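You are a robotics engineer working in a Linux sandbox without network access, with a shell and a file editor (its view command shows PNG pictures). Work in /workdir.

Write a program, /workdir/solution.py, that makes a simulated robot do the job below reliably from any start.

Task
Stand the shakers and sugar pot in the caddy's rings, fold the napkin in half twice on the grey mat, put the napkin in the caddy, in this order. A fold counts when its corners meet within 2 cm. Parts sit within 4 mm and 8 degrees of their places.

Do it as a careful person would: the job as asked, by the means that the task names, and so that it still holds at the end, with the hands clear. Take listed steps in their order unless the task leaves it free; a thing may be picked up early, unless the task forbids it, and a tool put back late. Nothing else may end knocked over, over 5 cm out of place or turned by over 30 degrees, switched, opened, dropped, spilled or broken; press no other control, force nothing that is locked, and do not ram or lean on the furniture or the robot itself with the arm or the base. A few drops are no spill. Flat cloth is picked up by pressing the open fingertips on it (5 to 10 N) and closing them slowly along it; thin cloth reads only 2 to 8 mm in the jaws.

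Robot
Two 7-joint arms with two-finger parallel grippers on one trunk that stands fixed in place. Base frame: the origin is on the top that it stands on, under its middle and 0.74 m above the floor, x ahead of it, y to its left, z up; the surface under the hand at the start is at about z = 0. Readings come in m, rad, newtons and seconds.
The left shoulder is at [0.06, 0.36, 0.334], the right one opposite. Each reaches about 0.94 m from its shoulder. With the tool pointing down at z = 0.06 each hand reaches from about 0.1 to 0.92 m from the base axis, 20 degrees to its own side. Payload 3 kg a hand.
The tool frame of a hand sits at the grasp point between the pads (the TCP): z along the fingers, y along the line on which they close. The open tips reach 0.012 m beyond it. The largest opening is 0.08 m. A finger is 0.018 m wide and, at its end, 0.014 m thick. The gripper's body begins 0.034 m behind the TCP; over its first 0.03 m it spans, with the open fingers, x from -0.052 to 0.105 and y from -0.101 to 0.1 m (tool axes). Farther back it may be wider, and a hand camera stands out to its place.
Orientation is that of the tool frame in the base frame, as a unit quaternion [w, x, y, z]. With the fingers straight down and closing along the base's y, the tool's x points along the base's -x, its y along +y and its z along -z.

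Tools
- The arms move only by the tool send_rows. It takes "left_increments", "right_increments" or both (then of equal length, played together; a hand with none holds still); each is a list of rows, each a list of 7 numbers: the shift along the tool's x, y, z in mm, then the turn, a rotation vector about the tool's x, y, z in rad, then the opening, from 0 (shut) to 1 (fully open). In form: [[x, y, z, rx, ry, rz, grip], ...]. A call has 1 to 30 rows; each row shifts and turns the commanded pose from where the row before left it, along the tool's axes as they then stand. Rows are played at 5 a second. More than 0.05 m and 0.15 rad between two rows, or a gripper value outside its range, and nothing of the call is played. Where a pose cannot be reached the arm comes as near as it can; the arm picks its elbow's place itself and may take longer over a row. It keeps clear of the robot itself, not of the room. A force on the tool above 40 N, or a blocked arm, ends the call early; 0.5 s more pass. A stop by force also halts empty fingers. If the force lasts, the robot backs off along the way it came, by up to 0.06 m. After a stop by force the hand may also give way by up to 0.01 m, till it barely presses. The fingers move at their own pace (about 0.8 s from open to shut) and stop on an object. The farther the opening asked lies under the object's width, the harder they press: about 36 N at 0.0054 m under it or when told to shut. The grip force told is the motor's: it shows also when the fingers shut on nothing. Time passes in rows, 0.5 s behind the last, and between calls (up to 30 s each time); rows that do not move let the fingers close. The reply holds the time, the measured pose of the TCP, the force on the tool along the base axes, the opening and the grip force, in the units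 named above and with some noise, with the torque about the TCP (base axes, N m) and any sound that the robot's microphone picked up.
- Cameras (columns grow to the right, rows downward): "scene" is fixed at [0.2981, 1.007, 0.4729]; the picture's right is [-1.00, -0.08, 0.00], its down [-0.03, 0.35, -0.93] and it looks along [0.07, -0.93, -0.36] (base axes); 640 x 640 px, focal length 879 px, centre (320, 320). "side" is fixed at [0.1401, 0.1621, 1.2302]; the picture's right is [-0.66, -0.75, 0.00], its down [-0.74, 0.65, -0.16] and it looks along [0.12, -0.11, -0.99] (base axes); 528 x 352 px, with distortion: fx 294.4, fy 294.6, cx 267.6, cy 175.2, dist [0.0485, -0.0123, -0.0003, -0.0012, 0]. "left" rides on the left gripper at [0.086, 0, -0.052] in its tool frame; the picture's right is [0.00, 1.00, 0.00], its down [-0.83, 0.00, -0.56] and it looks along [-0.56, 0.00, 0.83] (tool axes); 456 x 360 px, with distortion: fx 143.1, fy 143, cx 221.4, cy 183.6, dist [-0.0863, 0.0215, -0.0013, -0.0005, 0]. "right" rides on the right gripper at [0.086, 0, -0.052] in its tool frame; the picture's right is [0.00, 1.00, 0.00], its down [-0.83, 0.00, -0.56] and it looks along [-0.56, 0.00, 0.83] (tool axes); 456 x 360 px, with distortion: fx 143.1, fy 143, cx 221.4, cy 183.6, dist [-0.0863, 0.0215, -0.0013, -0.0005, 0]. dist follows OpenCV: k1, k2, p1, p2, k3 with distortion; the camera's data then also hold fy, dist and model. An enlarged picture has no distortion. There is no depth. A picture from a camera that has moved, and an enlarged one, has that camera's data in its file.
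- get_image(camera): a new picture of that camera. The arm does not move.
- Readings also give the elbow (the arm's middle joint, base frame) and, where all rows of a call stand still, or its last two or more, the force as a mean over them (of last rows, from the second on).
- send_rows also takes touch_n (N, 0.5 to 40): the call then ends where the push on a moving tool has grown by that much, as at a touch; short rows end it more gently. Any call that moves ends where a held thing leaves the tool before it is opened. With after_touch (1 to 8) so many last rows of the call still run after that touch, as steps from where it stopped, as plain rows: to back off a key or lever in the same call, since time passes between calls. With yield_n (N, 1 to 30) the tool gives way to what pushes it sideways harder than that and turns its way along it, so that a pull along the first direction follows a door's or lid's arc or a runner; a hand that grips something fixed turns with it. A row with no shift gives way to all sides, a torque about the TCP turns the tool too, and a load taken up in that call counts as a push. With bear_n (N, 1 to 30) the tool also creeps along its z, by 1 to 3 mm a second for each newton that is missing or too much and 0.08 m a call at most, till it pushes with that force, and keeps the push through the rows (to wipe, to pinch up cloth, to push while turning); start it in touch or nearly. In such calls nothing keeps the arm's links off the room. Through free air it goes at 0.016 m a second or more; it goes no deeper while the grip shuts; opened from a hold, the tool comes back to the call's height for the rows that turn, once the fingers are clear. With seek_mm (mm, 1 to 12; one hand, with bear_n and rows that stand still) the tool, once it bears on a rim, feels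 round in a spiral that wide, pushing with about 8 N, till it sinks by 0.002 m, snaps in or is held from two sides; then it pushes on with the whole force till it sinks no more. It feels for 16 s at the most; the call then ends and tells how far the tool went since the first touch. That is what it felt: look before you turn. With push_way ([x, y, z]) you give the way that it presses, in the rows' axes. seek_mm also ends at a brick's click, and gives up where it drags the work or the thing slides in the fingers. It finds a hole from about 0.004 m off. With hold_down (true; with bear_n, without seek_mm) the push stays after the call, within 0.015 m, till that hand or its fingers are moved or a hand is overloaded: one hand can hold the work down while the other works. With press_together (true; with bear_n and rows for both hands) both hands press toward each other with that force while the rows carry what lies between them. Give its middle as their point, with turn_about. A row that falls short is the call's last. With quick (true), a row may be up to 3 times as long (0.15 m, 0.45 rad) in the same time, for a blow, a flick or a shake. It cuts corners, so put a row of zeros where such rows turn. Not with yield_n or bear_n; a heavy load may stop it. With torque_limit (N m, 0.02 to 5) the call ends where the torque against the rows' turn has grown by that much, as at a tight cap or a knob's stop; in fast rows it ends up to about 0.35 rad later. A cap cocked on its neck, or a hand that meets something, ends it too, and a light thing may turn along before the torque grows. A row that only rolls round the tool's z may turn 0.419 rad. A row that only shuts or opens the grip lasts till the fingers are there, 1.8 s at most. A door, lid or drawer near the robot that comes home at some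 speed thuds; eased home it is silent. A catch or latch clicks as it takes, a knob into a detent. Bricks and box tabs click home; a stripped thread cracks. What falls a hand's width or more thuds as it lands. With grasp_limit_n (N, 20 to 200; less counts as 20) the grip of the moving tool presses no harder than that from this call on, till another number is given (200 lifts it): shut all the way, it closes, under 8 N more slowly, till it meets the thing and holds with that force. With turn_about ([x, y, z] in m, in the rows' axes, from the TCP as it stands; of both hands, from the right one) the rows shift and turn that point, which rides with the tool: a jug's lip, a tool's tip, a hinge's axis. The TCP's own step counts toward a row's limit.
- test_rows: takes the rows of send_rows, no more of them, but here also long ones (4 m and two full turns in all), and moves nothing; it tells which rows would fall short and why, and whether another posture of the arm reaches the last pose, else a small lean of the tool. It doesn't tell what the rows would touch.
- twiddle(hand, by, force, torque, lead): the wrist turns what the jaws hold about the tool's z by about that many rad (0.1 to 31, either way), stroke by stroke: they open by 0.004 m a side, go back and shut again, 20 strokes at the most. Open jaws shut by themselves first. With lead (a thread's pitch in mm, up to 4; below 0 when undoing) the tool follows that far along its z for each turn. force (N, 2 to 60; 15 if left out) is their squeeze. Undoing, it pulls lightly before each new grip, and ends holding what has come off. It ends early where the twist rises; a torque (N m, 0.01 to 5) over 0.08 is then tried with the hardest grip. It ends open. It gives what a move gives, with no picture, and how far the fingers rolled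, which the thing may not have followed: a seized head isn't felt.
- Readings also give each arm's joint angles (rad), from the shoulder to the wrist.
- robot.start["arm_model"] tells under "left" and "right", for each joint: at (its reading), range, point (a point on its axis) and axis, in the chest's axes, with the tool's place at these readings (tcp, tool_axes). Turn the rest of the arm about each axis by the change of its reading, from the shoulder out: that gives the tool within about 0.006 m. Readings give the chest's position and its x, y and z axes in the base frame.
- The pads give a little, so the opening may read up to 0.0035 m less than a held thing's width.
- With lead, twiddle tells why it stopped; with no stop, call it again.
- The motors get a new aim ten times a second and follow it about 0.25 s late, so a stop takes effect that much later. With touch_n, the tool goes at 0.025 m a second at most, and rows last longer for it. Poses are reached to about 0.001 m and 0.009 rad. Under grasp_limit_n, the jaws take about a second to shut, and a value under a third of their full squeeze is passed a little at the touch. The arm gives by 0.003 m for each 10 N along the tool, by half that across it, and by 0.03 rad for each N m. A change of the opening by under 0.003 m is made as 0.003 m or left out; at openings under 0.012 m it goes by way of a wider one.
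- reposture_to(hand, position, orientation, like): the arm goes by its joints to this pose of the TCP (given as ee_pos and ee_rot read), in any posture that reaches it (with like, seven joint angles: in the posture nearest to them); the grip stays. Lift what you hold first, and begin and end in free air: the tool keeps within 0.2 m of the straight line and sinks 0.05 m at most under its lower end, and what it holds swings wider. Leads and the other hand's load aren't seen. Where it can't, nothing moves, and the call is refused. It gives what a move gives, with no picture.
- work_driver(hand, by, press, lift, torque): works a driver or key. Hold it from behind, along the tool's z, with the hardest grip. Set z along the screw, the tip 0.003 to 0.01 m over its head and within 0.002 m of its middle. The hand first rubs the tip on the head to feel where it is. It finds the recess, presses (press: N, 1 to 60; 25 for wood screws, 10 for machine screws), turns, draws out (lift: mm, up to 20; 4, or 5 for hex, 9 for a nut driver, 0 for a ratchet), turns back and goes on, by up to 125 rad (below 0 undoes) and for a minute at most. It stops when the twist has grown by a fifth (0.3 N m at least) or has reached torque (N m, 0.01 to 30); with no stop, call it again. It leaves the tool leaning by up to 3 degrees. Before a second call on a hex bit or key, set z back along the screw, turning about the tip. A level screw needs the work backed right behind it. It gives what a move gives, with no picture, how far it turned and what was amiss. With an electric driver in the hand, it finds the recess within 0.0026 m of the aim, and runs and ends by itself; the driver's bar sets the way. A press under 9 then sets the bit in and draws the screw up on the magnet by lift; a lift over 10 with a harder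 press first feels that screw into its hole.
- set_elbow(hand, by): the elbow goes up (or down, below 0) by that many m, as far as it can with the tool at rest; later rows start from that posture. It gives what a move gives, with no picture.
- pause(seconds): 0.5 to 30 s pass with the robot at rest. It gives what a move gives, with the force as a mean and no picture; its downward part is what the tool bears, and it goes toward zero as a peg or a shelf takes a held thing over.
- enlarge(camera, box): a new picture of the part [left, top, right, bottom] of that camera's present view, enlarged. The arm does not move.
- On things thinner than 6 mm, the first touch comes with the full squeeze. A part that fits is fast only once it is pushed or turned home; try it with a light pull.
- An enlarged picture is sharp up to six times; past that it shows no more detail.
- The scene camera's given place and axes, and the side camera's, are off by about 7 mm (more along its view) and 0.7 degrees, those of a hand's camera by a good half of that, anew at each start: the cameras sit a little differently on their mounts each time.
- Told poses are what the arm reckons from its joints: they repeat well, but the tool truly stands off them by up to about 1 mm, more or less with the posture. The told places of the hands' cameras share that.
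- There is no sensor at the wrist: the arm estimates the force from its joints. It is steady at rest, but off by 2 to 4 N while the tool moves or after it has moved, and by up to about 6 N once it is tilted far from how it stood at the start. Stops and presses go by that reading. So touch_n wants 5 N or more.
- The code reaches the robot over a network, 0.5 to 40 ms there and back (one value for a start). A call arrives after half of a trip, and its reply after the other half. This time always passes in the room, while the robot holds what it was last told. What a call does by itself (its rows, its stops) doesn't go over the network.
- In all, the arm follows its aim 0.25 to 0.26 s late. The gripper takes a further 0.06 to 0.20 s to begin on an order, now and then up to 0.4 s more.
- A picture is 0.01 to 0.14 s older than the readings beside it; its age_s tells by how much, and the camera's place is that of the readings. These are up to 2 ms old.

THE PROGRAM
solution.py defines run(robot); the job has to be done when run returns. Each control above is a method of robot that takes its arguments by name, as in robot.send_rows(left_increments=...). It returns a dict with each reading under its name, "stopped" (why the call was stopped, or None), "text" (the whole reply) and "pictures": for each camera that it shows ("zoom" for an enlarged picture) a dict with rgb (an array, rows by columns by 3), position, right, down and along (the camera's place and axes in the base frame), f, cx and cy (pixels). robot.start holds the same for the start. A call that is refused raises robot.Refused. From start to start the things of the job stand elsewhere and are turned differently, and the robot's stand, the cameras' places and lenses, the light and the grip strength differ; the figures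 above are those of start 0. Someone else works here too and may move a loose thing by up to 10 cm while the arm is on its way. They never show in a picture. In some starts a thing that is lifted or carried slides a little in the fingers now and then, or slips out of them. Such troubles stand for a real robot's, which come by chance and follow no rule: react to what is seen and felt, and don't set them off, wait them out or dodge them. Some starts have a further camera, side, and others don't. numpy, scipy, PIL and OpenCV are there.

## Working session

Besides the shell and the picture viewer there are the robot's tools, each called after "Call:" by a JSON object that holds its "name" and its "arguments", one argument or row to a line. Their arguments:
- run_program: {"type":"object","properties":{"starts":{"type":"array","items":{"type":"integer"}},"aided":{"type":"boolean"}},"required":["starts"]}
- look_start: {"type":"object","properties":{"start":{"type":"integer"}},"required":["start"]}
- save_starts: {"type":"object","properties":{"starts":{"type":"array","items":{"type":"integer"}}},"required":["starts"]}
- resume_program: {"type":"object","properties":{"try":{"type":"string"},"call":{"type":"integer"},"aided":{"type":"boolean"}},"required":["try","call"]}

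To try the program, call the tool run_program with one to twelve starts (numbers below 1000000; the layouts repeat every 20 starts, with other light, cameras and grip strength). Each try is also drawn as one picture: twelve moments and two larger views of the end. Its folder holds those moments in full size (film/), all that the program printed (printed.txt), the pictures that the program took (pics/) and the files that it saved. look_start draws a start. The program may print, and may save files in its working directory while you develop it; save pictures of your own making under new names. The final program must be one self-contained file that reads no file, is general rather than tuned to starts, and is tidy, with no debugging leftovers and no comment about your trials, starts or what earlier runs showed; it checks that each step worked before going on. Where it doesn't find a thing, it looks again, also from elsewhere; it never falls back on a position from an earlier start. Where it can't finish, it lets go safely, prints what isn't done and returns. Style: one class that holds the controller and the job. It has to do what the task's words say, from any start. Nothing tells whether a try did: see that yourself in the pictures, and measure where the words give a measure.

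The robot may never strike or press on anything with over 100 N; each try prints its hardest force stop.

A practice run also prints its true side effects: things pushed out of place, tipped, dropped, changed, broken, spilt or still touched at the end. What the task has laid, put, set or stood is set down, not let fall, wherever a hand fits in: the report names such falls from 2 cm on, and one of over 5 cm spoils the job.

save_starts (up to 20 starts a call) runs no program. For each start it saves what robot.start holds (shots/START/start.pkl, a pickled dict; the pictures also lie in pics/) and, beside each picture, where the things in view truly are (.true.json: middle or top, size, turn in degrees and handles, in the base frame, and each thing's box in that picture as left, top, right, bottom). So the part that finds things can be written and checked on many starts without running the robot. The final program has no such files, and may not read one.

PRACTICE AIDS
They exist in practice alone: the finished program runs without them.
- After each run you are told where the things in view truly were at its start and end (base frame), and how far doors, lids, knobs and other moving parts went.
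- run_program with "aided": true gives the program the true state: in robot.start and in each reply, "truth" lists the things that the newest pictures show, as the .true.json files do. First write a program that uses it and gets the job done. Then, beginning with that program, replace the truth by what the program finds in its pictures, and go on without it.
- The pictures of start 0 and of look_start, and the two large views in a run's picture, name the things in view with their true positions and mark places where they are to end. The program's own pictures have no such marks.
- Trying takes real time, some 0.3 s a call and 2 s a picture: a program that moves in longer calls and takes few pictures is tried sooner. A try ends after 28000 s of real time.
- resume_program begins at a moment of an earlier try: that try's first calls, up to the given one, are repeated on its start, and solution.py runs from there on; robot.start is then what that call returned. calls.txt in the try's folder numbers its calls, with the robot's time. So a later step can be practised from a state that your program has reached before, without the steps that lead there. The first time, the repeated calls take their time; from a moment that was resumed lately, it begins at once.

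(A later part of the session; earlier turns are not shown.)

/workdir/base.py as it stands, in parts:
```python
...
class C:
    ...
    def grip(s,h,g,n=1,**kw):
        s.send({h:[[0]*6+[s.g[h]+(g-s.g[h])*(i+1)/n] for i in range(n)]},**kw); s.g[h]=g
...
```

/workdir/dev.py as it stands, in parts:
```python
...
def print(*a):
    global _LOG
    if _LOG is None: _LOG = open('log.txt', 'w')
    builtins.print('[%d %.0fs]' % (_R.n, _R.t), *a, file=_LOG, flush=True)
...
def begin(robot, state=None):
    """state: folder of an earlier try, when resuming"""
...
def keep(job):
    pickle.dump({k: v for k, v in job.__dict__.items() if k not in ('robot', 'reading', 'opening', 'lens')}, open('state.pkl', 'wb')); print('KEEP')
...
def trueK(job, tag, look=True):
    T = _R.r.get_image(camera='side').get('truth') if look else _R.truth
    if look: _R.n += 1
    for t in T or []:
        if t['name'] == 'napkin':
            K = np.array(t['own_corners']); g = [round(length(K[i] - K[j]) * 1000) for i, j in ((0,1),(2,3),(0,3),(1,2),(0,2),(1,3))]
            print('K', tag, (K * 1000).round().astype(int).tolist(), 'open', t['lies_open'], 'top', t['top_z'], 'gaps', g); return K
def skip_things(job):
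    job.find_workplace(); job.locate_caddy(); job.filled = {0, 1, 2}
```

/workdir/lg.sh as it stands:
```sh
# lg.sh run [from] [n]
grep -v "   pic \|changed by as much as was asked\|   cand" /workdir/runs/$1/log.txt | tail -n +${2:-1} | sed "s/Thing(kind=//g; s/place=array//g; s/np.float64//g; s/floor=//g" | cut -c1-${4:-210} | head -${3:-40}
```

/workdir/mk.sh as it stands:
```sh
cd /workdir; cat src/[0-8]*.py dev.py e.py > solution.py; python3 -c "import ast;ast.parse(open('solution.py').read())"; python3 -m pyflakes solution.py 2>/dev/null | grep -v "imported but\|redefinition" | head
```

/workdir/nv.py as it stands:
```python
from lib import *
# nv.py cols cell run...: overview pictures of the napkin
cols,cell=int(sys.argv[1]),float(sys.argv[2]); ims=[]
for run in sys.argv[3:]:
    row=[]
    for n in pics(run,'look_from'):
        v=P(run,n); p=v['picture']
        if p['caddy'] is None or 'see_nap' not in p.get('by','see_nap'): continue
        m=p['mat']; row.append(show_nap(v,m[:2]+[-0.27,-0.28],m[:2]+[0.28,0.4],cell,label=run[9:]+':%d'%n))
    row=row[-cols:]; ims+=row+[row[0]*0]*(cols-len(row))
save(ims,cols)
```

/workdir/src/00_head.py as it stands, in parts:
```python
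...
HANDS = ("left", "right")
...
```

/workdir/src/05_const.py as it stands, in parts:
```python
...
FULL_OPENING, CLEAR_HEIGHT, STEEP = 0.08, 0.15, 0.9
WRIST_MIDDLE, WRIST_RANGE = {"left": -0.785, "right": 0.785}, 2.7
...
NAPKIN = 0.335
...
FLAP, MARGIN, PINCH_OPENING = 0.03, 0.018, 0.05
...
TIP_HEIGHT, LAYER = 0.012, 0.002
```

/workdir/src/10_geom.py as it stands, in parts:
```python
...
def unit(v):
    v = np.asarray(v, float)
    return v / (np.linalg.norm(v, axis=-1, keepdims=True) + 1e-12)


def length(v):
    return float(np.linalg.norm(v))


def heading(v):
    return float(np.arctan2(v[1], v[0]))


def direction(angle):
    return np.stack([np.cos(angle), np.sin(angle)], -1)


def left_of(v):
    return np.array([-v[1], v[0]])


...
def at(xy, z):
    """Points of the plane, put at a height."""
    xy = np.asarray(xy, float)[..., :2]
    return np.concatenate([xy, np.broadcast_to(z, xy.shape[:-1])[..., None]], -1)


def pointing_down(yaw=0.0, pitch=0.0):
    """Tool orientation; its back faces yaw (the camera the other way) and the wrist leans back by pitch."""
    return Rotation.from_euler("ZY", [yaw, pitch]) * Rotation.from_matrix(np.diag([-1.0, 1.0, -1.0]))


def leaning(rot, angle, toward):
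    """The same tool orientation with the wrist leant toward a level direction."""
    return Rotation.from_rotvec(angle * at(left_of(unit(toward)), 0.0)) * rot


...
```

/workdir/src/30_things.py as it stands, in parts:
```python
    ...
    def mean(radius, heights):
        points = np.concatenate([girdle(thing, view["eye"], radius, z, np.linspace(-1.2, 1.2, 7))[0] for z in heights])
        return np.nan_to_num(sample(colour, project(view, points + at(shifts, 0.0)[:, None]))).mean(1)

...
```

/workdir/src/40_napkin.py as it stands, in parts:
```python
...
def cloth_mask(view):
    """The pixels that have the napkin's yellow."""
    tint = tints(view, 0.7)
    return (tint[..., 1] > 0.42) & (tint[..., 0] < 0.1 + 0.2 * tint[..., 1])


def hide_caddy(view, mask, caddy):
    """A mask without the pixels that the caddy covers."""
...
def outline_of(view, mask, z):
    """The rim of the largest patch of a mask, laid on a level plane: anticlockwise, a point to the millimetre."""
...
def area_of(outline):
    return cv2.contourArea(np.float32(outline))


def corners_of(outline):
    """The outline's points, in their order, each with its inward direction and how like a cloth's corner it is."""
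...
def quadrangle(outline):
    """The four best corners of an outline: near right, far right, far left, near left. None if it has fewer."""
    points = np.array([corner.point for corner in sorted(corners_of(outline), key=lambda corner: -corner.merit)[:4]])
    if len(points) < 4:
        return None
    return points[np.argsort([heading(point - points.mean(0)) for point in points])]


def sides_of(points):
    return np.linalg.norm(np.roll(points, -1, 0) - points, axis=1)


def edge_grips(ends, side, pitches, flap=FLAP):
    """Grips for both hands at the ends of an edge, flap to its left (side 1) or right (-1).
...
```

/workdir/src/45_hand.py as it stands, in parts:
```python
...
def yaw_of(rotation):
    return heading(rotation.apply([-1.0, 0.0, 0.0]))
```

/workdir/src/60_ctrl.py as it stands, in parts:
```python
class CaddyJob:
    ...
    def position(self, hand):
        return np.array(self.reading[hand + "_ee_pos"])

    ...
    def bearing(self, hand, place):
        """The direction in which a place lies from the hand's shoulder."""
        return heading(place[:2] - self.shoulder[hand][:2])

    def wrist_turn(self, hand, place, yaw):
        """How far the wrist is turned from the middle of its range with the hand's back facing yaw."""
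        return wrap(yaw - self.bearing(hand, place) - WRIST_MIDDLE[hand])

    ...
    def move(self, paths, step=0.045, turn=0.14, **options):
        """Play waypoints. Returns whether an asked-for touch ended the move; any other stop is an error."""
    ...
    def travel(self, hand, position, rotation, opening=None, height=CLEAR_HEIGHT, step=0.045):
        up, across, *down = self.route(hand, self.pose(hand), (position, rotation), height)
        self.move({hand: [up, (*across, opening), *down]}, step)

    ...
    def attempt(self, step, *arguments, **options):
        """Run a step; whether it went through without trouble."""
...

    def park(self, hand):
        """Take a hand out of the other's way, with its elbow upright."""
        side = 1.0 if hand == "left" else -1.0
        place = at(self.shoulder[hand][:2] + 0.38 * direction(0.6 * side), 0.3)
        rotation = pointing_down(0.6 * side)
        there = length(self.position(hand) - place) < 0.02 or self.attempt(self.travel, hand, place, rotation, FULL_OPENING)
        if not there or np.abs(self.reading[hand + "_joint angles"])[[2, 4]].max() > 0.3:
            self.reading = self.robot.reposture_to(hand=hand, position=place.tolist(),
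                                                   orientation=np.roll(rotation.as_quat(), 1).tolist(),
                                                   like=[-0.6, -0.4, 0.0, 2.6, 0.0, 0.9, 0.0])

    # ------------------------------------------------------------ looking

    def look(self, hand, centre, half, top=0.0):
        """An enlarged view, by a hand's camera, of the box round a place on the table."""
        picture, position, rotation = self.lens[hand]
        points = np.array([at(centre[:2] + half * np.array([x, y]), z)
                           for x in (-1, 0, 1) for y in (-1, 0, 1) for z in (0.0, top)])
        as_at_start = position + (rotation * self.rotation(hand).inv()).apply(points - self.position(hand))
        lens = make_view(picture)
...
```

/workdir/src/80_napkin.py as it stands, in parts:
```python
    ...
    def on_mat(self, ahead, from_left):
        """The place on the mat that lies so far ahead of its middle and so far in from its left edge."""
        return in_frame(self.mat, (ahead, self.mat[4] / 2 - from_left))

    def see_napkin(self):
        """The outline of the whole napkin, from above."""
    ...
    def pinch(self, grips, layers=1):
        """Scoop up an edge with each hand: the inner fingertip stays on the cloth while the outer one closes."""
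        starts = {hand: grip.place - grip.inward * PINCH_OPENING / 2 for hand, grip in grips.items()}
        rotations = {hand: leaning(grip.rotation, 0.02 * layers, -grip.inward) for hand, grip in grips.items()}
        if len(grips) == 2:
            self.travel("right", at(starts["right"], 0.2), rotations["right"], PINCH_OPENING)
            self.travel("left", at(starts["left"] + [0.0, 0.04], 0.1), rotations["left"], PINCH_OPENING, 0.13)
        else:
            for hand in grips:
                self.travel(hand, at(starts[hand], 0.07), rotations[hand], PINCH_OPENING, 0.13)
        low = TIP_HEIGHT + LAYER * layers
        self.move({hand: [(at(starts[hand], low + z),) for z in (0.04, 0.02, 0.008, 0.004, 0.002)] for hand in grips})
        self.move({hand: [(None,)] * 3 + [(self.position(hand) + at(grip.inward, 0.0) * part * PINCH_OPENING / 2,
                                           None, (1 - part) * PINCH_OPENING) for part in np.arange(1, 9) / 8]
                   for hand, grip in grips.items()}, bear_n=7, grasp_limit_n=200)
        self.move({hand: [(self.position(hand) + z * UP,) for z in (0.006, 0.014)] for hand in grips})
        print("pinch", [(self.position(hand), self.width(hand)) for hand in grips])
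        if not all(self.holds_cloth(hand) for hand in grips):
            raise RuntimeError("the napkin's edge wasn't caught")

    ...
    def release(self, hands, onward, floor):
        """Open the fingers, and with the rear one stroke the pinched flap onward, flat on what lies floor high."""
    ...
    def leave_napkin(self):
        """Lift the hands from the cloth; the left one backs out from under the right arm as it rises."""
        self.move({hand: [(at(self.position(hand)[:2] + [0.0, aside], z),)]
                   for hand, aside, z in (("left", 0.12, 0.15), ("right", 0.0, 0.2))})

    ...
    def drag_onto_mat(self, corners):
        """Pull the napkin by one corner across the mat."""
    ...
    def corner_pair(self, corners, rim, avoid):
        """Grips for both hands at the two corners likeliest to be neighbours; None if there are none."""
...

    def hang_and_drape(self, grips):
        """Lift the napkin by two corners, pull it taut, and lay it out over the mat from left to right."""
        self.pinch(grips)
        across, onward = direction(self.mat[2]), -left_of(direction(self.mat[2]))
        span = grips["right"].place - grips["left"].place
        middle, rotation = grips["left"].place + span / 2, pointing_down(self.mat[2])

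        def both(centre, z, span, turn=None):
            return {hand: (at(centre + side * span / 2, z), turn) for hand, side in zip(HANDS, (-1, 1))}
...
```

```bash
cd /workdir && python3 - <<'EOF'
s=open('src/60_ctrl.py').read()
a=s.index('    def park(self'); b=s.index('    # ------------------------------------------------------------ looking')
s=s[:a]+'''    def settle_at(self, hand, position, rotation, opening):
        """Go to a pose in free air and see to it that the elbow stands upright there."""
        there = (length(self.position(hand) - position) < 0.02
                 or self.attempt(self.travel, hand, position, rotation, opening))
        if not there or np.abs(self.reading[hand + "_joint angles"])[[2, 4]].max() > 0.3:
            turn = self.wrist_turn(hand, position, yaw_of(rotation)) + WRIST_MIDDLE[hand]
            mirror = -1.0 if hand == "left" else 1.0
            self.reading = self.robot.reposture_to(
                hand=hand, position=position.tolist(), orientation=np.roll(rotation.as_quat(), 1).tolist(),
                like=[mirror * self.bearing(hand, position), 0.0, 0.0, 2.4, 0.0, 0.9, -mirror * turn])

    def park(self, hand):
        """Take a hand out of the other's way."""
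        outward = 0.6 if hand == "left" else -0.6
        self.settle_at(hand, at(self.shoulder[hand][:2] + 0.38 * direction(outward), 0.3), pointing_down(outward),
                       FULL_OPENING)

'''+s[b:]
open('src/60_ctrl.py','w').write(s)

s=open('src/80_napkin.py').read()
s=s.replace('''            self.travel("right", at(starts["right"], 0.2), rotations["right"], PINCH_OPENING)
            self.travel("left", at(starts["left"] + [0.0, 0.04], 0.1), rotations["left"], PINCH_OPENING, 0.13)
''','''            self.settle_at("right", at(starts["right"], 0.18), rotations["right"], PINCH_OPENING)
            self.travel("left", at(starts["left"], 0.1), rotations["left"], PINCH_OPENING, 0.13)
''')
a=s.index('    def hang_and_drape')
s=s[:a]+'''    def lane(self, far):
        """The middle of the napkin's width where it is laid out, far in from the mat's left edge."""
        return self.on_mat(max(np.clip(0.445 - self.mat[0], -0.05, 0.045), 0.43 - self.mat[0]), far)

    def carry(self, stations, *arguments, **options):
        """Take both hands through stations: their middle, height, span from left to right hand, and lean apart."""
        def pose(side, middle, z, span, lean):
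            rotation = None if lean is None else leaning(pointing_down(heading(span)), lean, -side * left_of(span))
            return at(middle + side * span / 2, z), rotation

        return self.move({hand: [pose(side, *station) for station in stations] for hand, side in zip(HANDS, (-1, 1))},
                         *arguments, **options)

    def hang(self, grips):
        """Lift the napkin by two corners and pull it taut over the mat's left edge. Returns the hands' span."""
        self.pinch(grips)
        across, start = direction(self.mat[2]), self.lane(0.0)
        span = grips["right"].place - grips["left"].place
        middle, width = grips["left"].place + span / 2, min(length(span), NAPKIN - 0.045) - 0.003
        aside = middle + [0.0, max(0.0, start[1] - 0.07 - grips["left"].place[1])]
        self.carry([(middle, 0.05, span, None), (aside, 0.18, span, None),
                    ((aside + start) / 2, 0.28, width * unit(unit(span) + across), 0.15),
                    (start, 0.37, width * across, 0.25)], 0.035)
        self.carry([(start, 0.37, (NAPKIN - 0.02) * across, None)], touch_n=5)
        span = (length(self.position("right") - self.position("left")) - 0.004) * across
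        print("span", span, [self.reading[hand + "_ft_force"] for hand in HANDS])
        return span

    def drape(self, span):
        """Let the hanging napkin's lower half down onto the mat, from left to right."""
        self.carry([(self.lane(far), z, span, lean) for far, z, lean in
                    ((0.0, 0.35, 0.25), (0.03, 0.315, 0.25), (0.1, 0.27, 0.25), (0.24, 0.115, 0.1))], 0.03)

    def lay_out(self, span):
        """Lay the rest of the draped napkin down, and let go."""
        far = min(0.335, self.lane(0.0)[1] - self.shoulder["right"][1] - 0.02)
        self.carry([(self.lane(far - 0.035), 0.05, span, 0.0), (self.lane(far), 0.02, span, 0.0)], 0.03)
        self.release(HANDS, -left_of(unit(span)), LAYER)
        self.napkin = self.lane(0.2)
        self.leave_napkin()

    # ------------------------------------------------------------ folding

    def corner_near(self, hand, place):
        """The napkin's best corner near a place, as a hand sees it from where it is; None if there is none."""
        view = self.look(hand, place, 0.1)
        outline = outline_of(view, hide_caddy(view, cloth_mask(view), self.caddy), LAYER)
        corners = [] if outline is None else [c for c in corners_of(outline) if length(c.point - place) < 0.06]
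        return max(corners, key=lambda corner: corner.merit, default=None)

    def lay_edge(self, target, side, floor, pitches):
        """Bring the held edge down, from the top of its arc, on the ends of the target edge, and let go."""
        ends = edge_grips(target, side, pitches, -FLAP)
        self.move({hand: [(at(end.place - back * end.inward, z), end.rotation) for back, z in
                          ((0.06, 0.095), (0.015, 0.04), (0.0, TIP_HEIGHT + floor + 0.005))]
                   for hand, end in ends.items()}, 0.015)
        trueK(self, "laid")
        self.release(HANDS, ends["left"].inward, floor)
        self.leave_napkin()

    def fold_back(self, span):
        """Fold the draped napkin by taking the held edge back to the free one; False if that lies badly."""
        self.carry([(self.lane(0.21), 0.125, span, 0.05), (self.lane(0.17), 0.12, span, 0.0)], 0.02)
        expected = [self.lane(0.04) + side * unit(span) * NAPKIN / 2 for side in (-1, 1)]
        corners = [self.corner_near(hand, place) for hand, place in zip(HANDS, expected)]
        print("free", corners)
        trueK(self, "mid", False)
        if None in corners or min(c.merit for c in corners) < 0.3 or length(corners[0].point - corners[1].point) < 0.31:
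            self.carry([(self.lane(0.24), 0.115, span, 0.0)], 0.02)
            return False
        self.lay_edge([corner.point for corner in corners], 1, 2 * LAYER, (0.0, 0.0))
        self.napkin = self.lane(0.12)
        return True

    def fold_again(self, corners):
        """Fold the far end of the halved napkin onto its near end."""
        edge, target, pitches = corners[[2, 1]], corners[[3, 0]], (-0.1, -0.1)
        grips, ends = edge_grips(edge, -1, pitches), edge_grips(target, -1, pitches, -FLAP)
        self.pinch(grips, 2)
        trueK(self, "held")
        self.move({hand: [(at(grip.place + part * (ends[hand].place - grip.place), z), grip.rotation)
                          for part, z in ((0.02, 0.03), (0.35, 0.115), (0.6, 0.12))] for hand, grip in grips.items()}, 0.015)
        self.lay_edge(target, -1, 4 * LAYER, pitches)
        self.napkin = target.mean(0) + [0.08, 0.0]
'''
open('src/80_napkin.py','w').write(s)
EOF
cat > e.py <<'EOF'
@guarded
def run(robot):
    job=begin(robot); skip_things(job); avoid=[]
    for k in range(5):
        o=job.see_napkin(); trueK(job,k,False); C=corners_of(o); A=area_of(o)/NAPKIN**2
        print('C',[((c.point*1000).round().astype(int).tolist(),round(c.merit,2)) for c in C],round(A,3))
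        g=job.corner_pair(C,len(o),avoid) if k else None
        if not g: job.drag_onto_mat(C); continue
        span=job.hang(g); job.drape(span)
        if k>1 and job.fold_back(span): break
        job.lay_out(span); avoid=[job.lane(0.36)+[d,0] for d in (-0.167,0.167)]
    o=job.see_napkin(); K=trueK(job,'fold1',False); Q=quadrangle(o); print('Q',(Q*1000).round().astype(int).tolist(),sides_of(Q))
    keep(job)
    job.fold_again(Q)
    o=job.see_napkin(); K=trueK(job,'fold2',False); Q=quadrangle(o); print('Q',(Q*1000).round().astype(int).tolist(),sides_of(Q))
    keep(job)
EOF
sh mk.sh
```

```text
(no output)
```

Call:
{"name": "run_program", "arguments": {
  "starts": [1,5,13,2],
  "aided": true
}}

```text
start 1: the program ran to its end; ended at 75 s after 37 calls; force stops 0; side effects: spring napkin is still touched; picture: runs/030_start1/film.png
truly, at the start (base frame, m): shaker middle [0.232, 0.28, 0.037], turned 112.0 degrees; shaker middle [0.421, 0.312, 0.037], turned 122.0 degrees; sugar pot middle [0.34, 0.346, 0.037], turned 117.0 degrees; napkin middle [0.276, 0.108, 0.014], its own corners [[0.219, 0.187, 0.001], [0.19, 0.031, 0.001], [0.351, 0.022, 0.001], [0.353, 0.205, 0.001]], 30% lying open; grey mat top [0.4, -0.285, 0.0], turned 90.0 degrees; caddy top [0.575, 0.125, 0.005], turned 90.0 degrees; caddy middle [0.544, 0.125, 0.013], turned 90.0 degrees
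truly, at the end (base frame, m): shaker middle [0.232, 0.28, 0.037], turned 112.0 degrees; shaker middle [0.421, 0.312, 0.037], turned 122.0 degrees; sugar pot middle [0.34, 0.346, 0.037], turned 117.0 degrees; napkin middle [0.444, -0.302, 0.005], its own corners [[0.328, -0.095, 0.005], [0.263, -0.426, 0.001], [0.507, -0.481, 0.001], [0.559, -0.165, 0.001]], 78% lying open; grey mat top [0.4, -0.285, 0.0], turned 90.0 degrees; caddy top [0.575, 0.125, 0.005], turned 90.0 degrees; folded purple t-shirt middle [0.55, -0.696, 0.01], turned -91.0 degrees; folded purple t-shirt middle [0.541, -0.694, 0.052], turned -90.0 degrees; folded purple t-shirt middle [0.547, -0.7, 0.031], turned -89.0 degrees; caddy middle [0.544, 0.125, 0.013], turned 90.0 degrees; pink t-shirt middle [0.287, -0.716, 0.033], its own corners (two of the hem, then the upper outer ends) [[0.271, -0.763, 0.001], [0.274, -0.698, 0.001], [0.27, -0.63, 0.001], [0.326, -0.78, 0.001]], the middle of its top edge [0.284, -0.672, 0.04], 18% lying open
EXC olution.py", line 1246, in run
    span=job.hang(g); job.drape(span)
  File "solution.py", line 1109, in hang
    self.pinch(grips)
    ~~~~~~~~~~^^^^^^^
  File "solution.py", line 1037, in pinch
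    raise RuntimeError("the napkin's edge wasn't caught")
RuntimeError: the napkin's edge wasn't caught

start 5: the program ran to its end; ended at 255 s after 117 calls; force stops 0; side effects: none; picture: runs/030_start5/film.png
truly, at the start (base frame, m): shaker middle [0.239, 0.242, 0.037], turned 112.0 degrees; shaker middle [0.349, 0.246, 0.037], turned 105.0 degrees; sugar pot middle [0.331, 0.344, 0.037], turned 70.0 degrees; napkin middle [0.276, 0.108, 0.014], its own corners [[0.219, 0.187, 0.001], [0.19, 0.031, 0.001], [0.351, 0.022, 0.001], [0.353, 0.205, 0.001]], 30% lying open; grey mat top [0.4, -0.285, 0.0], turned 90.0 degrees; caddy top [0.575, 0.125, 0.005], turned 90.0 degrees; caddy middle [0.544, 0.125, 0.013], turned 90.0 degrees
truly, at the end (base frame, m): shaker middle [0.239, 0.242, 0.037], turned 112.0 degrees; shaker middle [0.349, 0.246, 0.037], turned 105.0 degrees; sugar pot middle [0.331, 0.344, 0.037], turned 70.0 degrees; napkin middle [0.373, -0.13, 0.006], its own corners [[0.284, -0.05, 0.001], [0.306, -0.06, 0.004], [0.31, -0.087, 0.005], [0.284, -0.081, 0.001]], 24% lying open; grey mat top [0.4, -0.285, 0.0], turned 90.0 degrees; caddy top [0.575, 0.125, 0.005], turned 90.0 degrees; caddy middle [0.544, 0.125, 0.013], turned 90.0 degrees

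start 13: the program ran to its end; ended at 236 s after 103 calls; force stops 0; side effects: none; picture: runs/030_start13/film.png
truly, at the start (base frame, m): shaker middle [0.132, 0.218, 0.037], turned 95.0 degrees; shaker middle [0.311, 0.205, 0.037], turned 75.0 degrees; sugar pot middle [0.24, 0.234, 0.037], turned 127.0 degrees; napkin middle [0.226, 0.058, 0.014], its own corners [[0.169, 0.137, 0.001], [0.14, -0.019, 0.001], [0.301, -0.028, 0.001], [0.303, 0.155, 0.001]], 30% lying open; grey mat top [0.35, -0.335, 0.0], turned 90.0 degrees; caddy top [0.525, 0.075, 0.005], turned 90.0 degrees; caddy middle [0.494, 0.075, 0.013], turned 90.0 degrees
truly, at the end (base frame, m): shaker middle [0.132, 0.218, 0.037], turned 95.0 degrees; shaker middle [0.311, 0.205, 0.037], turned 75.0 degrees; sugar pot middle [0.24, 0.234, 0.037], turned 127.0 degrees; napkin middle [0.407, -0.305, 0.004], its own corners [[0.273, -0.317, 0.002], [0.589, -0.396, 0.017], [0.513, -0.135, 0.004], [0.217, -0.249, 0.019]], 63% lying open; grey mat top [0.35, -0.335, 0.0], turned 90.0 degrees; caddy top [0.525, 0.075, 0.005], turned 90.0 degrees; caddy middle [0.494, 0.075, 0.013], turned 90.0 degrees
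EXC .02, 0.008, 0.004, 0.002)] for hand in grips})
    ~~~~~~~~~^^^^^^^^^^^^^^^^^^^^^^^^^^^^^^^^^^^^^^^^^^^^^^^^^^^^^^^^^^^^^^^^^^^^^^^^^^^^^^^^^^^^^^^^^^^^^^^^^^^^^
  File "solution.py", line 619, in move
    raise RuntimeError("an arm fell short of its aim")
RuntimeError: an arm fell short of its aim

start 2: the program ran to its end; ended at 75 s after 37 calls; force stops 0; side effects: spring napkin is still touched; picture: runs/030_start2/film.png
truly, at the start (base frame, m): shaker middle [0.093, 0.122, 0.037], turned 121.0 degrees; shaker middle [0.362, 0.236, 0.037], turned 91.0 degrees; sugar pot middle [0.284, 0.255, 0.037], turned 125.0 degrees; napkin middle [0.276, 0.108, 0.014], its own corners [[0.219, 0.187, 0.001], [0.19, 0.031, 0.001], [0.351, 0.022, 0.001], [0.353, 0.205, 0.001]], 30% lying open; grey mat top [0.4, -0.285, 0.0], turned 90.0 degrees; caddy top [0.575, 0.125, 0.005], turned 90.0 degrees; caddy middle [0.544, 0.125, 0.013], turned 90.0 degrees
truly, at the end (base frame, m): shaker middle [0.093, 0.122, 0.037], turned 121.0 degrees; shaker middle [0.362, 0.236, 0.037], turned 91.0 degrees; sugar pot middle [0.284, 0.255, 0.037], turned 125.0 degrees; napkin middle [0.432, -0.267, 0.005], its own corners [[0.297, -0.071, 0.006], [0.259, -0.4, 0.001], [0.508, -0.438, 0.001], [0.557, -0.137, 0.001]], 77% lying open; grey mat top [0.4, -0.285, 0.0], turned 90.0 degrees; caddy top [0.575, 0.125, 0.005], turned 90.0 degrees; folded purple t-shirt middle [0.55, -0.695, 0.01], turned -91.0 degrees; folded purple t-shirt middle [0.541, -0.694, 0.052], turned -90.0 degrees; caddy middle [0.544, 0.125, 0.013], turned 90.0 degrees; folded purple t-shirt middle [0.547, -0.7, 0.031], turned -89.0 degrees; pink t-shirt middle [0.287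, -0.716, 0.033], its own corners (two of the hem, then the upper outer ends) [[0.271, -0.763, 0.001], [0.274, -0.698, 0.001], [0.27, -0.63, 0.001], [0.326, -0.78, 0.001]], the middle of its top edge [0.284, -0.672, 0.04], 18% lying open
EXC olution.py", line 1246, in run
    span=job.hang(g); job.drape(span)
  File "solution.py", line 1109, in hang
    self.pinch(grips)
    ~~~~~~~~~~^^^^^^^
  File "solution.py", line 1037, in pinch
    raise RuntimeError("the napkin's edge wasn't caught")
RuntimeError: the napkin's edge wasn't caught
```

```bash
cd /workdir; for s in 1 2 5 13; do echo == $s; sh lg.sh 030_start$s 3 30 200 | grep -v "File\|\^\^\|^    \|Traceback\|^$"; done; python3 nv.py 6 0.0022 030_start5 030_start13
```

```text
== 1
[27 47s] pinch [(array([0.3516, 0.0569, 0.0248]), 0.0049)]
[31 58s] K 1 [[326, -93, 6], [261, -423, 1], [517, -478, 1], [558, -160, 1]] open 0.8 top 0.029 gaps [336, 321, 242, 262, 430, 397]
[31 58s] C [([262, -423], (0.85)), ([556, -477], (0.64)), ([559, -163], (0.66)), ([326, -94], (0.79))] 0.778
[37 75s] pinch [(array([ 0.5353, -0.1903,  0.0235]), 0.0), (array([ 0.526 , -0.4573,  0.0253]), 0.002)]
RuntimeError: the napkin's edge wasn't caught
== 2
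[27 48s] pinch [(array([0.3491, 0.0545, 0.0251]), 0.0073)]
[31 58s] K 1 [[297, -69, 6], [260, -400, 1], [507, -442, 1], [556, -132, 1]] open 0.79 top 0.024 gaps [333, 314, 267, 251, 428, 399]
[31 58s] C [([261, -399], (0.84)), ([544, -443], (0.53)), ([554, -133], (0.64)), ([296, -69], (0.65))] 0.779
[37 75s] pinch [(array([ 0.5262, -0.1524,  0.0233]), 0.0), (array([ 0.5161, -0.4219,  0.0244]), 0.0024)]
RuntimeError: the napkin's edge wasn't caught
== 5
[28 48s] pinch [(array([0.3487, 0.0551, 0.0236]), 0.009)]
[32 59s] K 1 [[290, -71, 5], [259, -402, 1], [509, -436, 1], [554, -130, 1]] open 0.79 top 0.025 gaps [332, 309, 271, 252, 426, 401]
[32 59s] C [([260, -402], (0.82)), ([547, -442], (0.76)), ([553, -133], (0.56)), ([289, -71], (0.58))] 0.78
[38 77s] pinch [(array([ 0.5257, -0.1549,  0.0248]), 0.0019), (array([ 0.5174, -0.4236,  0.0239]), 0.0085)]
[40 83s] span [0.3071 0.0001] [[1.2, 0.9, -1.1], [-3.7, -0.7, -0.7]]
[47 100s] K 2 [[271, -91, 1], [613, -97, 1], [599, -346, 11], [283, -358, 2]] open 0.86 top 0.017 gaps [342, 316, 267, 250, 416, 421]
[47 100s] C [([290, -387], (0.47)), ([611, -386], (0.77)), ([613, -100], (0.72)), ([273, -92], (0.79))] 0.847
[52 112s] pinch [(array([ 0.2919, -0.1219,  0.0248]), 0.0022), (array([ 0.5919, -0.1291,  0.0227]), 0.002)]
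[54 117s] span [0.3008 0.0001] [[0.5, 1.0, 1.3], [-1.9, -1.5, -0.5]]
[58 122s] free [Corner(point=array([ 0.2857, -0.0298]), inward=array([ 0.8794, -0.476 ]), merit=(0.08062379448824367), index=np.int64(447)), Corner(point=array([ 0.6185, -0.0484]), inward=array([-0.85
[58 122s] K mid [[276, -186, 108], [612, -185, 109], [601, -68, 1], [283, -41, 1]] open 0.57 top 0.122 gaps [336, 319, 180, 160, 362, 375]
[65 139s] K 3 [[276, -367, 11], [613, -364, 12], [601, -90, 1], [284, -47, 1]] open 0.96 top 0.021 gaps [337, 320, 320, 274, 427, 457]
[65 139s] C [([275, -370], (0.72)), ([614, -367], (0.79)), ([286, -51], (0.98))] 0.945
[70 152s] pinch [(array([ 0.2931, -0.3406,  0.0239]), 0.0016), (array([ 0.5953, -0.3374,  0.0232]), 0.002)]
[72 158s] span [0.307  0.0001] [[1.5, 1.6, -0.6], [-3.9, -1.6, -0.7]]
[76 162s] free [Corner(point=array([ 0.3104, -0.0165]), inward=array([ 0.7232, -0.6906]), merit=(0.952449349384317), index=np.int64(310)), Corner(point=array([ 0.6381, -0.0644]), inward=array([-0.9535
[76 162s] K mid [[276, -186, 120], [612, -185, 121], [612, -78, 1], [304, -15, 1]] open 0.6 top 0.123 gaps [336, 314, 210, 161, 372, 372]
[84 179s] K 4 [[281, -353, 9], [612, -381, 5], [625, -94, 1], [312, -23, 1]] open 0.98 top 0.019 gaps [332, 321, 332, 287, 431, 467]
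[84 179s] C [([278, -356], (0.6)), ([610, -383], (0.77)), ([646, -78], (0.41)), ([312, -26], (0.76))] 0.954
[89 191s] pinch [(array([ 0.3318, -0.0552,  0.0252]), 0.002), (array([ 0.6221, -0.1034,  0.0223]), 0.0023)]
[91 195s] span [0.3026 0.0001] [[2.9, -0.4, -1.5], [-3.7, -0.9, -2.8]]
[95 200s] free [Corner(point=array([ 0.3002, -0.0411]), inward=array([ 0.6672, -0.7449]), merit=(0.9086026746865269), index=np.int64(258)), Corner(point=array([ 0.6286, -0.0653]), inward=array([-0.705
[95 200s] K mid [[298, -38, 1], [626, -65, 4], [600, -185, 119], [275, -185, 108]] open 0.52 top 0.133 gaps [329, 325, 183, 168, 356, 385]
[97 203s] K laid [[297, -40, 1], [627, -61, 4], [612, -94, 19], [298, -72, 8]] open 0.46 top 0.034 gaps [331, 315, 33, 39, 320, 329]
[102 214s] K fold1 [[297, -39, 1], [627, -60, 3], [616, -91, 2], [298, -68, 2]] open 0.46 top 0.025 gaps [331, 319, 29, 33, 323, 329]
[102 214s] Q [[291, -206], [637, -212], [627, -61], [297, -42]] [0.3459 0.1516 0.3307 0.1642]
[102 214s] KEEP
[107 228s] pinch [(array([ 0.599 , -0.0812,  0.0254]), 0.0017), (array([ 0.6058, -0.1938,  0.0237]), 0.0018)]
[108 228s] K held [[300, -46, 1], [598, -71, 15], [603, -97, 6], [302, -75, 2]] open 0.43 top 0.031 gaps [299, 302, 29, 28, 307, 296]
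[111 234s] K laid [[291, -46, 1], [327, -50, 15], [328, -81, 9], [289, -78, 1]] open 0.24 top 0.028 gaps [39, 40, 32, 32, 52, 49]
== 13
[27 48s] pinch [(array([0.3011, 0.0061, 0.0253]), 0.0031)]
[31 59s] K 1 [[255, -121, 5], [202, -452, 1], [451, -499, 1], [490, -184, 1]] open 0.78 top 0.025 gaps [335, 317, 243, 253, 426, 393]
[31 59s] C [([202, -450], (0.86)), ([487, -500], (0.56)), ([490, -185], (0.66)), ([253, -119], (0.58))] 0.764
[37 76s] pinch [(array([ 0.4646, -0.2102,  0.0242]), 0.0014), (array([ 0.4596, -0.4785,  0.0257]), 0.0027)]
[39 82s] span [0.3015 0.0002] [[1.6, -0.4, -0.5], [-0.4, -2.6, 2.7]]
[46 101s] K 2 [[303, -130, 1], [640, -196, 1], [592, -356, 6], [287, -344, 4]] open 0.69 top 0.022 gaps [343, 305, 215, 167, 367, 383]
[46 101s] C [([291, -389], (0.64)), ([598, -407], (0.9)), ([638, -195], (0.81)), ([303, -129], (0.76)), ([280, -352], (0.0))] 0.685
[51 113s] pinch [(array([ 0.3168, -0.1613,  0.0245]), 0.002), (array([ 0.6144, -0.2218,  0.0242]), 0.002)]
[53 117s] span [0.306  0.0002] [[3.4, 0.5, 0.9], [-3.3, -3.0, 2.5]]
[57 122s] free [Corner(point=array([ 0.29  , -0.0772]), inward=array([ 0.4964, -0.8681]), merit=(0.6004354275373552), index=np.int64(321)), Corner(point=array([ 0.5928, -0.084 ]), inward=array([-0.701
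[57 122s] K mid [[259, -234, 106], [600, -235, 108], [593, -83, 4], [284, -84, 19]] open 0.6 top 0.12 gaps [341, 309, 175, 184, 380, 361]
[64 138s] K 3 [[262, -367, 11], [598, -364, 10], [595, -87, 4], [282, -90, 19]] open 0.81 top 0.019 gaps [336, 313, 278, 277, 435, 418]
[64 138s] C [([260, -368], (0.72)), ([597, -363], (0.97)), ([593, -89], (0.75)), ([278, -84], (0.13)), ([261, -332], (0.0))] 0.81
[69 150s] pinch [(array([ 0.2771, -0.3378,  0.0254]), 0.0017), (array([ 0.5808, -0.3321,  0.0258]), 0.0024)]
[71 156s] span [0.3068 0.0003] [[2.7, 0.3, -0.8], [-3.9, -2.5, 1.5]]
[75 160s] free [None, Corner(point=array([ 0.6093, -0.0865]), inward=array([-0.7426, -0.6698]), merit=(0.8827799969424994), index=np.int64(267))]
[75 160s] K mid [[260, -235, 117], [601, -235, 124], [609, -86, 4], [297, -71, 20]] open 0.6 top 0.124 gaps [341, 313, 194, 191, 396, 361]
[82 178s] K 4 [[251, -246, 36], [529, -422, 7], [599, -144, 4], [283, -95, 16]] open 0.73 top 0.037 gaps [330, 320, 156, 287, 364, 409]
[82 178s] C [([231, -282], (0.65)), ([529, -421], (0.87)), ([598, -145], (0.81)), ([279, -91], (0.13)), ([242, -244], (0.0))] 0.725
[87 191s] pinch [(array([ 0.2589, -0.2607,  0.0266]), 0.002), (array([ 0.5267, -0.3874,  0.0261]), 0.002)]
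[89 196s] span [0.3101 0.0003] [[1.3, 0.2, 0.5], [-1.3, -1.7, 1.2]]
[93 201s] free [None, None]
[93 201s] K mid [[273, -227, 48], [600, -234, 120], [528, -128, 4], [224, -220, 18]] open 0.39 top 0.12 gaps [335, 318, 58, 173, 277, 390]
[100 226s] K fold1 [[273, -317, 2], [589, -396, 17], [513, -135, 4], [217, -249, 19]] open 0.63 top 0.027 gaps [326, 318, 90, 272, 301, 400]
[100 226s] Q [[272, -406], [588, -295], [514, -134], [210, -249]] [0.3346 0.178  0.3247 0.1691]
[100 226s] KEEP
[103 236s]    >> pinch left hand out of reach, approached as far as the arm can: row 2 (row 2: the arm would meet the other arm; short by 0.009 m and 0.0 rad)
```

View /workdir/v/m.png

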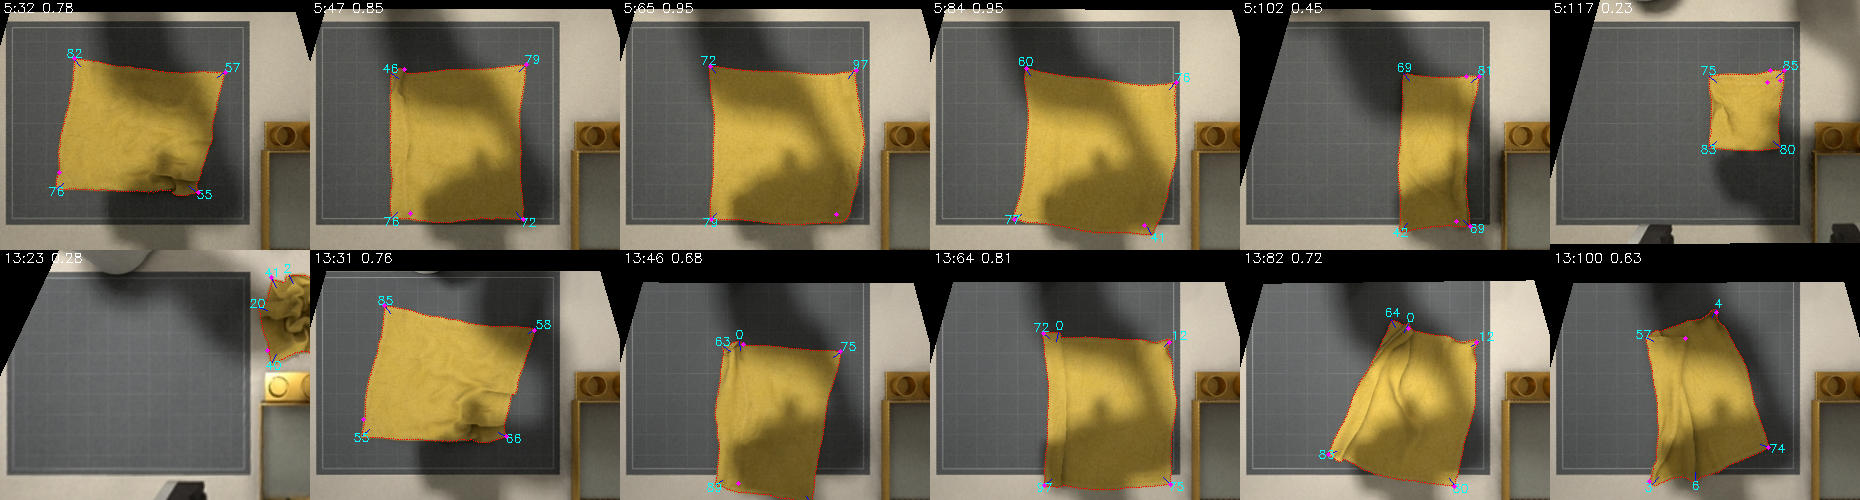

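```bash
cd /workdir && sed -n 81,89p base.py; sed -n 133,135p base.py; ls -d runs/01[2-7]*; for r in runs/012_start1 runs/016_start1 runs/017_start1; do echo $r; grep -h "K \|edge\|pinch" $r/printed.txt | cut -c1-170 | head -24; done
```

```text
    def edge(s,w=0.04,z=0.0145,f=7,n=8,**a):
        """left=(xy,R,inward)"""
        g=w/0.08
        s.go(quiet=True,**{h:[(np.r_[xy,0.06],R,g),(np.r_[xy,z+0.005],R)] for h,(xy,R,i) in a.items()})
        s.go(quiet=True,step=0.003,**{h:(np.r_[xy,z],R) for h,(xy,R,i) in a.items()})
        s.send({h:[[0]*6+[g]]*3+[list(R.inv().apply(np.r_[i,0])*w*500/n)+[0,0,0,g*(1-(k+1)/n)] for k in range(n)] for h,(xy,R,i) in a.items()},**({'bear_n':f} if f else {})); s.extra()
        for h in a: s.g[h]=0; print('edge',h,s.pos(h),s.F(h),s.last[h+'_grip_width'],s.last['stopped'])
        s.send({h:[list(R.inv().apply([0,0,5.]))+[0,0,0,0]]*2 for h,(xy,R,i) in a.items()})
        for h in a: s.sync(h)
def tilt(R,a,az=0.0):
    """lean so that the wrist goes toward azimuth az"""
    return Rot.from_rotvec(a*np.array([-np.sin(az),np.cos(az),0]))*R
runs/012_start1
runs/013_start1
runs/014_start1
runs/015_start1
runs/016_start1
runs/017_start1
runs/012_start1
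NAP pinched {'centre': [0.451, -0.199, 0.002], 'top_z': 0.026, 'own_corners': [[0.278, -0.333, 0.021], [0.585, -0.337, 0.026], [0.623, -0.04, 0.001], [0.285, -0.039, 0.00
runs/016_start1
  K start [[294, -24, 12], [619, -43, 2], [622, -37, 1], [286, -37, 3]] open 0.5 top 0.015 gaps [326, 336, 18, 7, 328, 333]
  K +y12 [[294, -24, 12], [619, -43, 2], [622, -37, 1], [286, -37, 3]] open 0.5 top 0.015 gaps [326, 336, 18, 7, 328, 333]
  K -y12 [[294, -24, 11], [621, -53, 2], [624, -47, 1], [287, -37, 4]] open 0.51 top 0.015 gaps [328, 337, 16, 7, 331, 334]
  K +y12 5N [[293, -25, 12], [622, -42, 2], [624, -36, 1], [286, -37, 3]] open 0.5 top 0.015 gaps [330, 338, 17, 6, 331, 336]
  K -8,-12 [[285, -35, 9], [617, -40, 2], [620, -33, 1], [279, -50, 3]] open 0.51 top 0.015 gaps [332, 341, 17, 8, 335, 338]
runs/017_start1
edge right [ 0.5898 -0.3455  0.0135] [-0.3 -3.1  7.9] 0.002 None
edge right [ 0.64   -0.122   0.0135] [1.3 2.  6.5] 0.0018 None
edge right [ 0.6147 -0.3652  0.0135] [ 1.  -2.3  6.3] 0.0016 None
edge right [ 0.671  -0.1136  0.0135] [-0.1  1.   7. ] 0.0 None
edge right [ 0.6174 -0.3935  0.0132] [ 0.5 -1.   8.4] 0.0035 None
edge right [ 0.6925 -0.1731  0.0135] [-0.2  1.6  7.7] 0.0018 None
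edge right [ 0.6363 -0.4     0.0134] [ 0.5 -0.7  6.7] 0.0022 None
edge right [ 0.6896 -0.2651  0.0459] [ 0.9 -0.8  0.5] 0.0 None
edge right [ 0.6308 -0.445   0.0136] [-1.  -1.   8.2] 0.0022 None
edge right [ 0.6881 -0.3376  0.049 ] [-0.5  0.4 -0.3] 0.0 None
edge right [ 0.604  -0.5164  0.0232] [-1.1 -1.7  7.2] 0.0 None
edge right [ 0.6847 -0.3441  0.0399] [ 0.2  1.9 -0.2] 0.0 None
```

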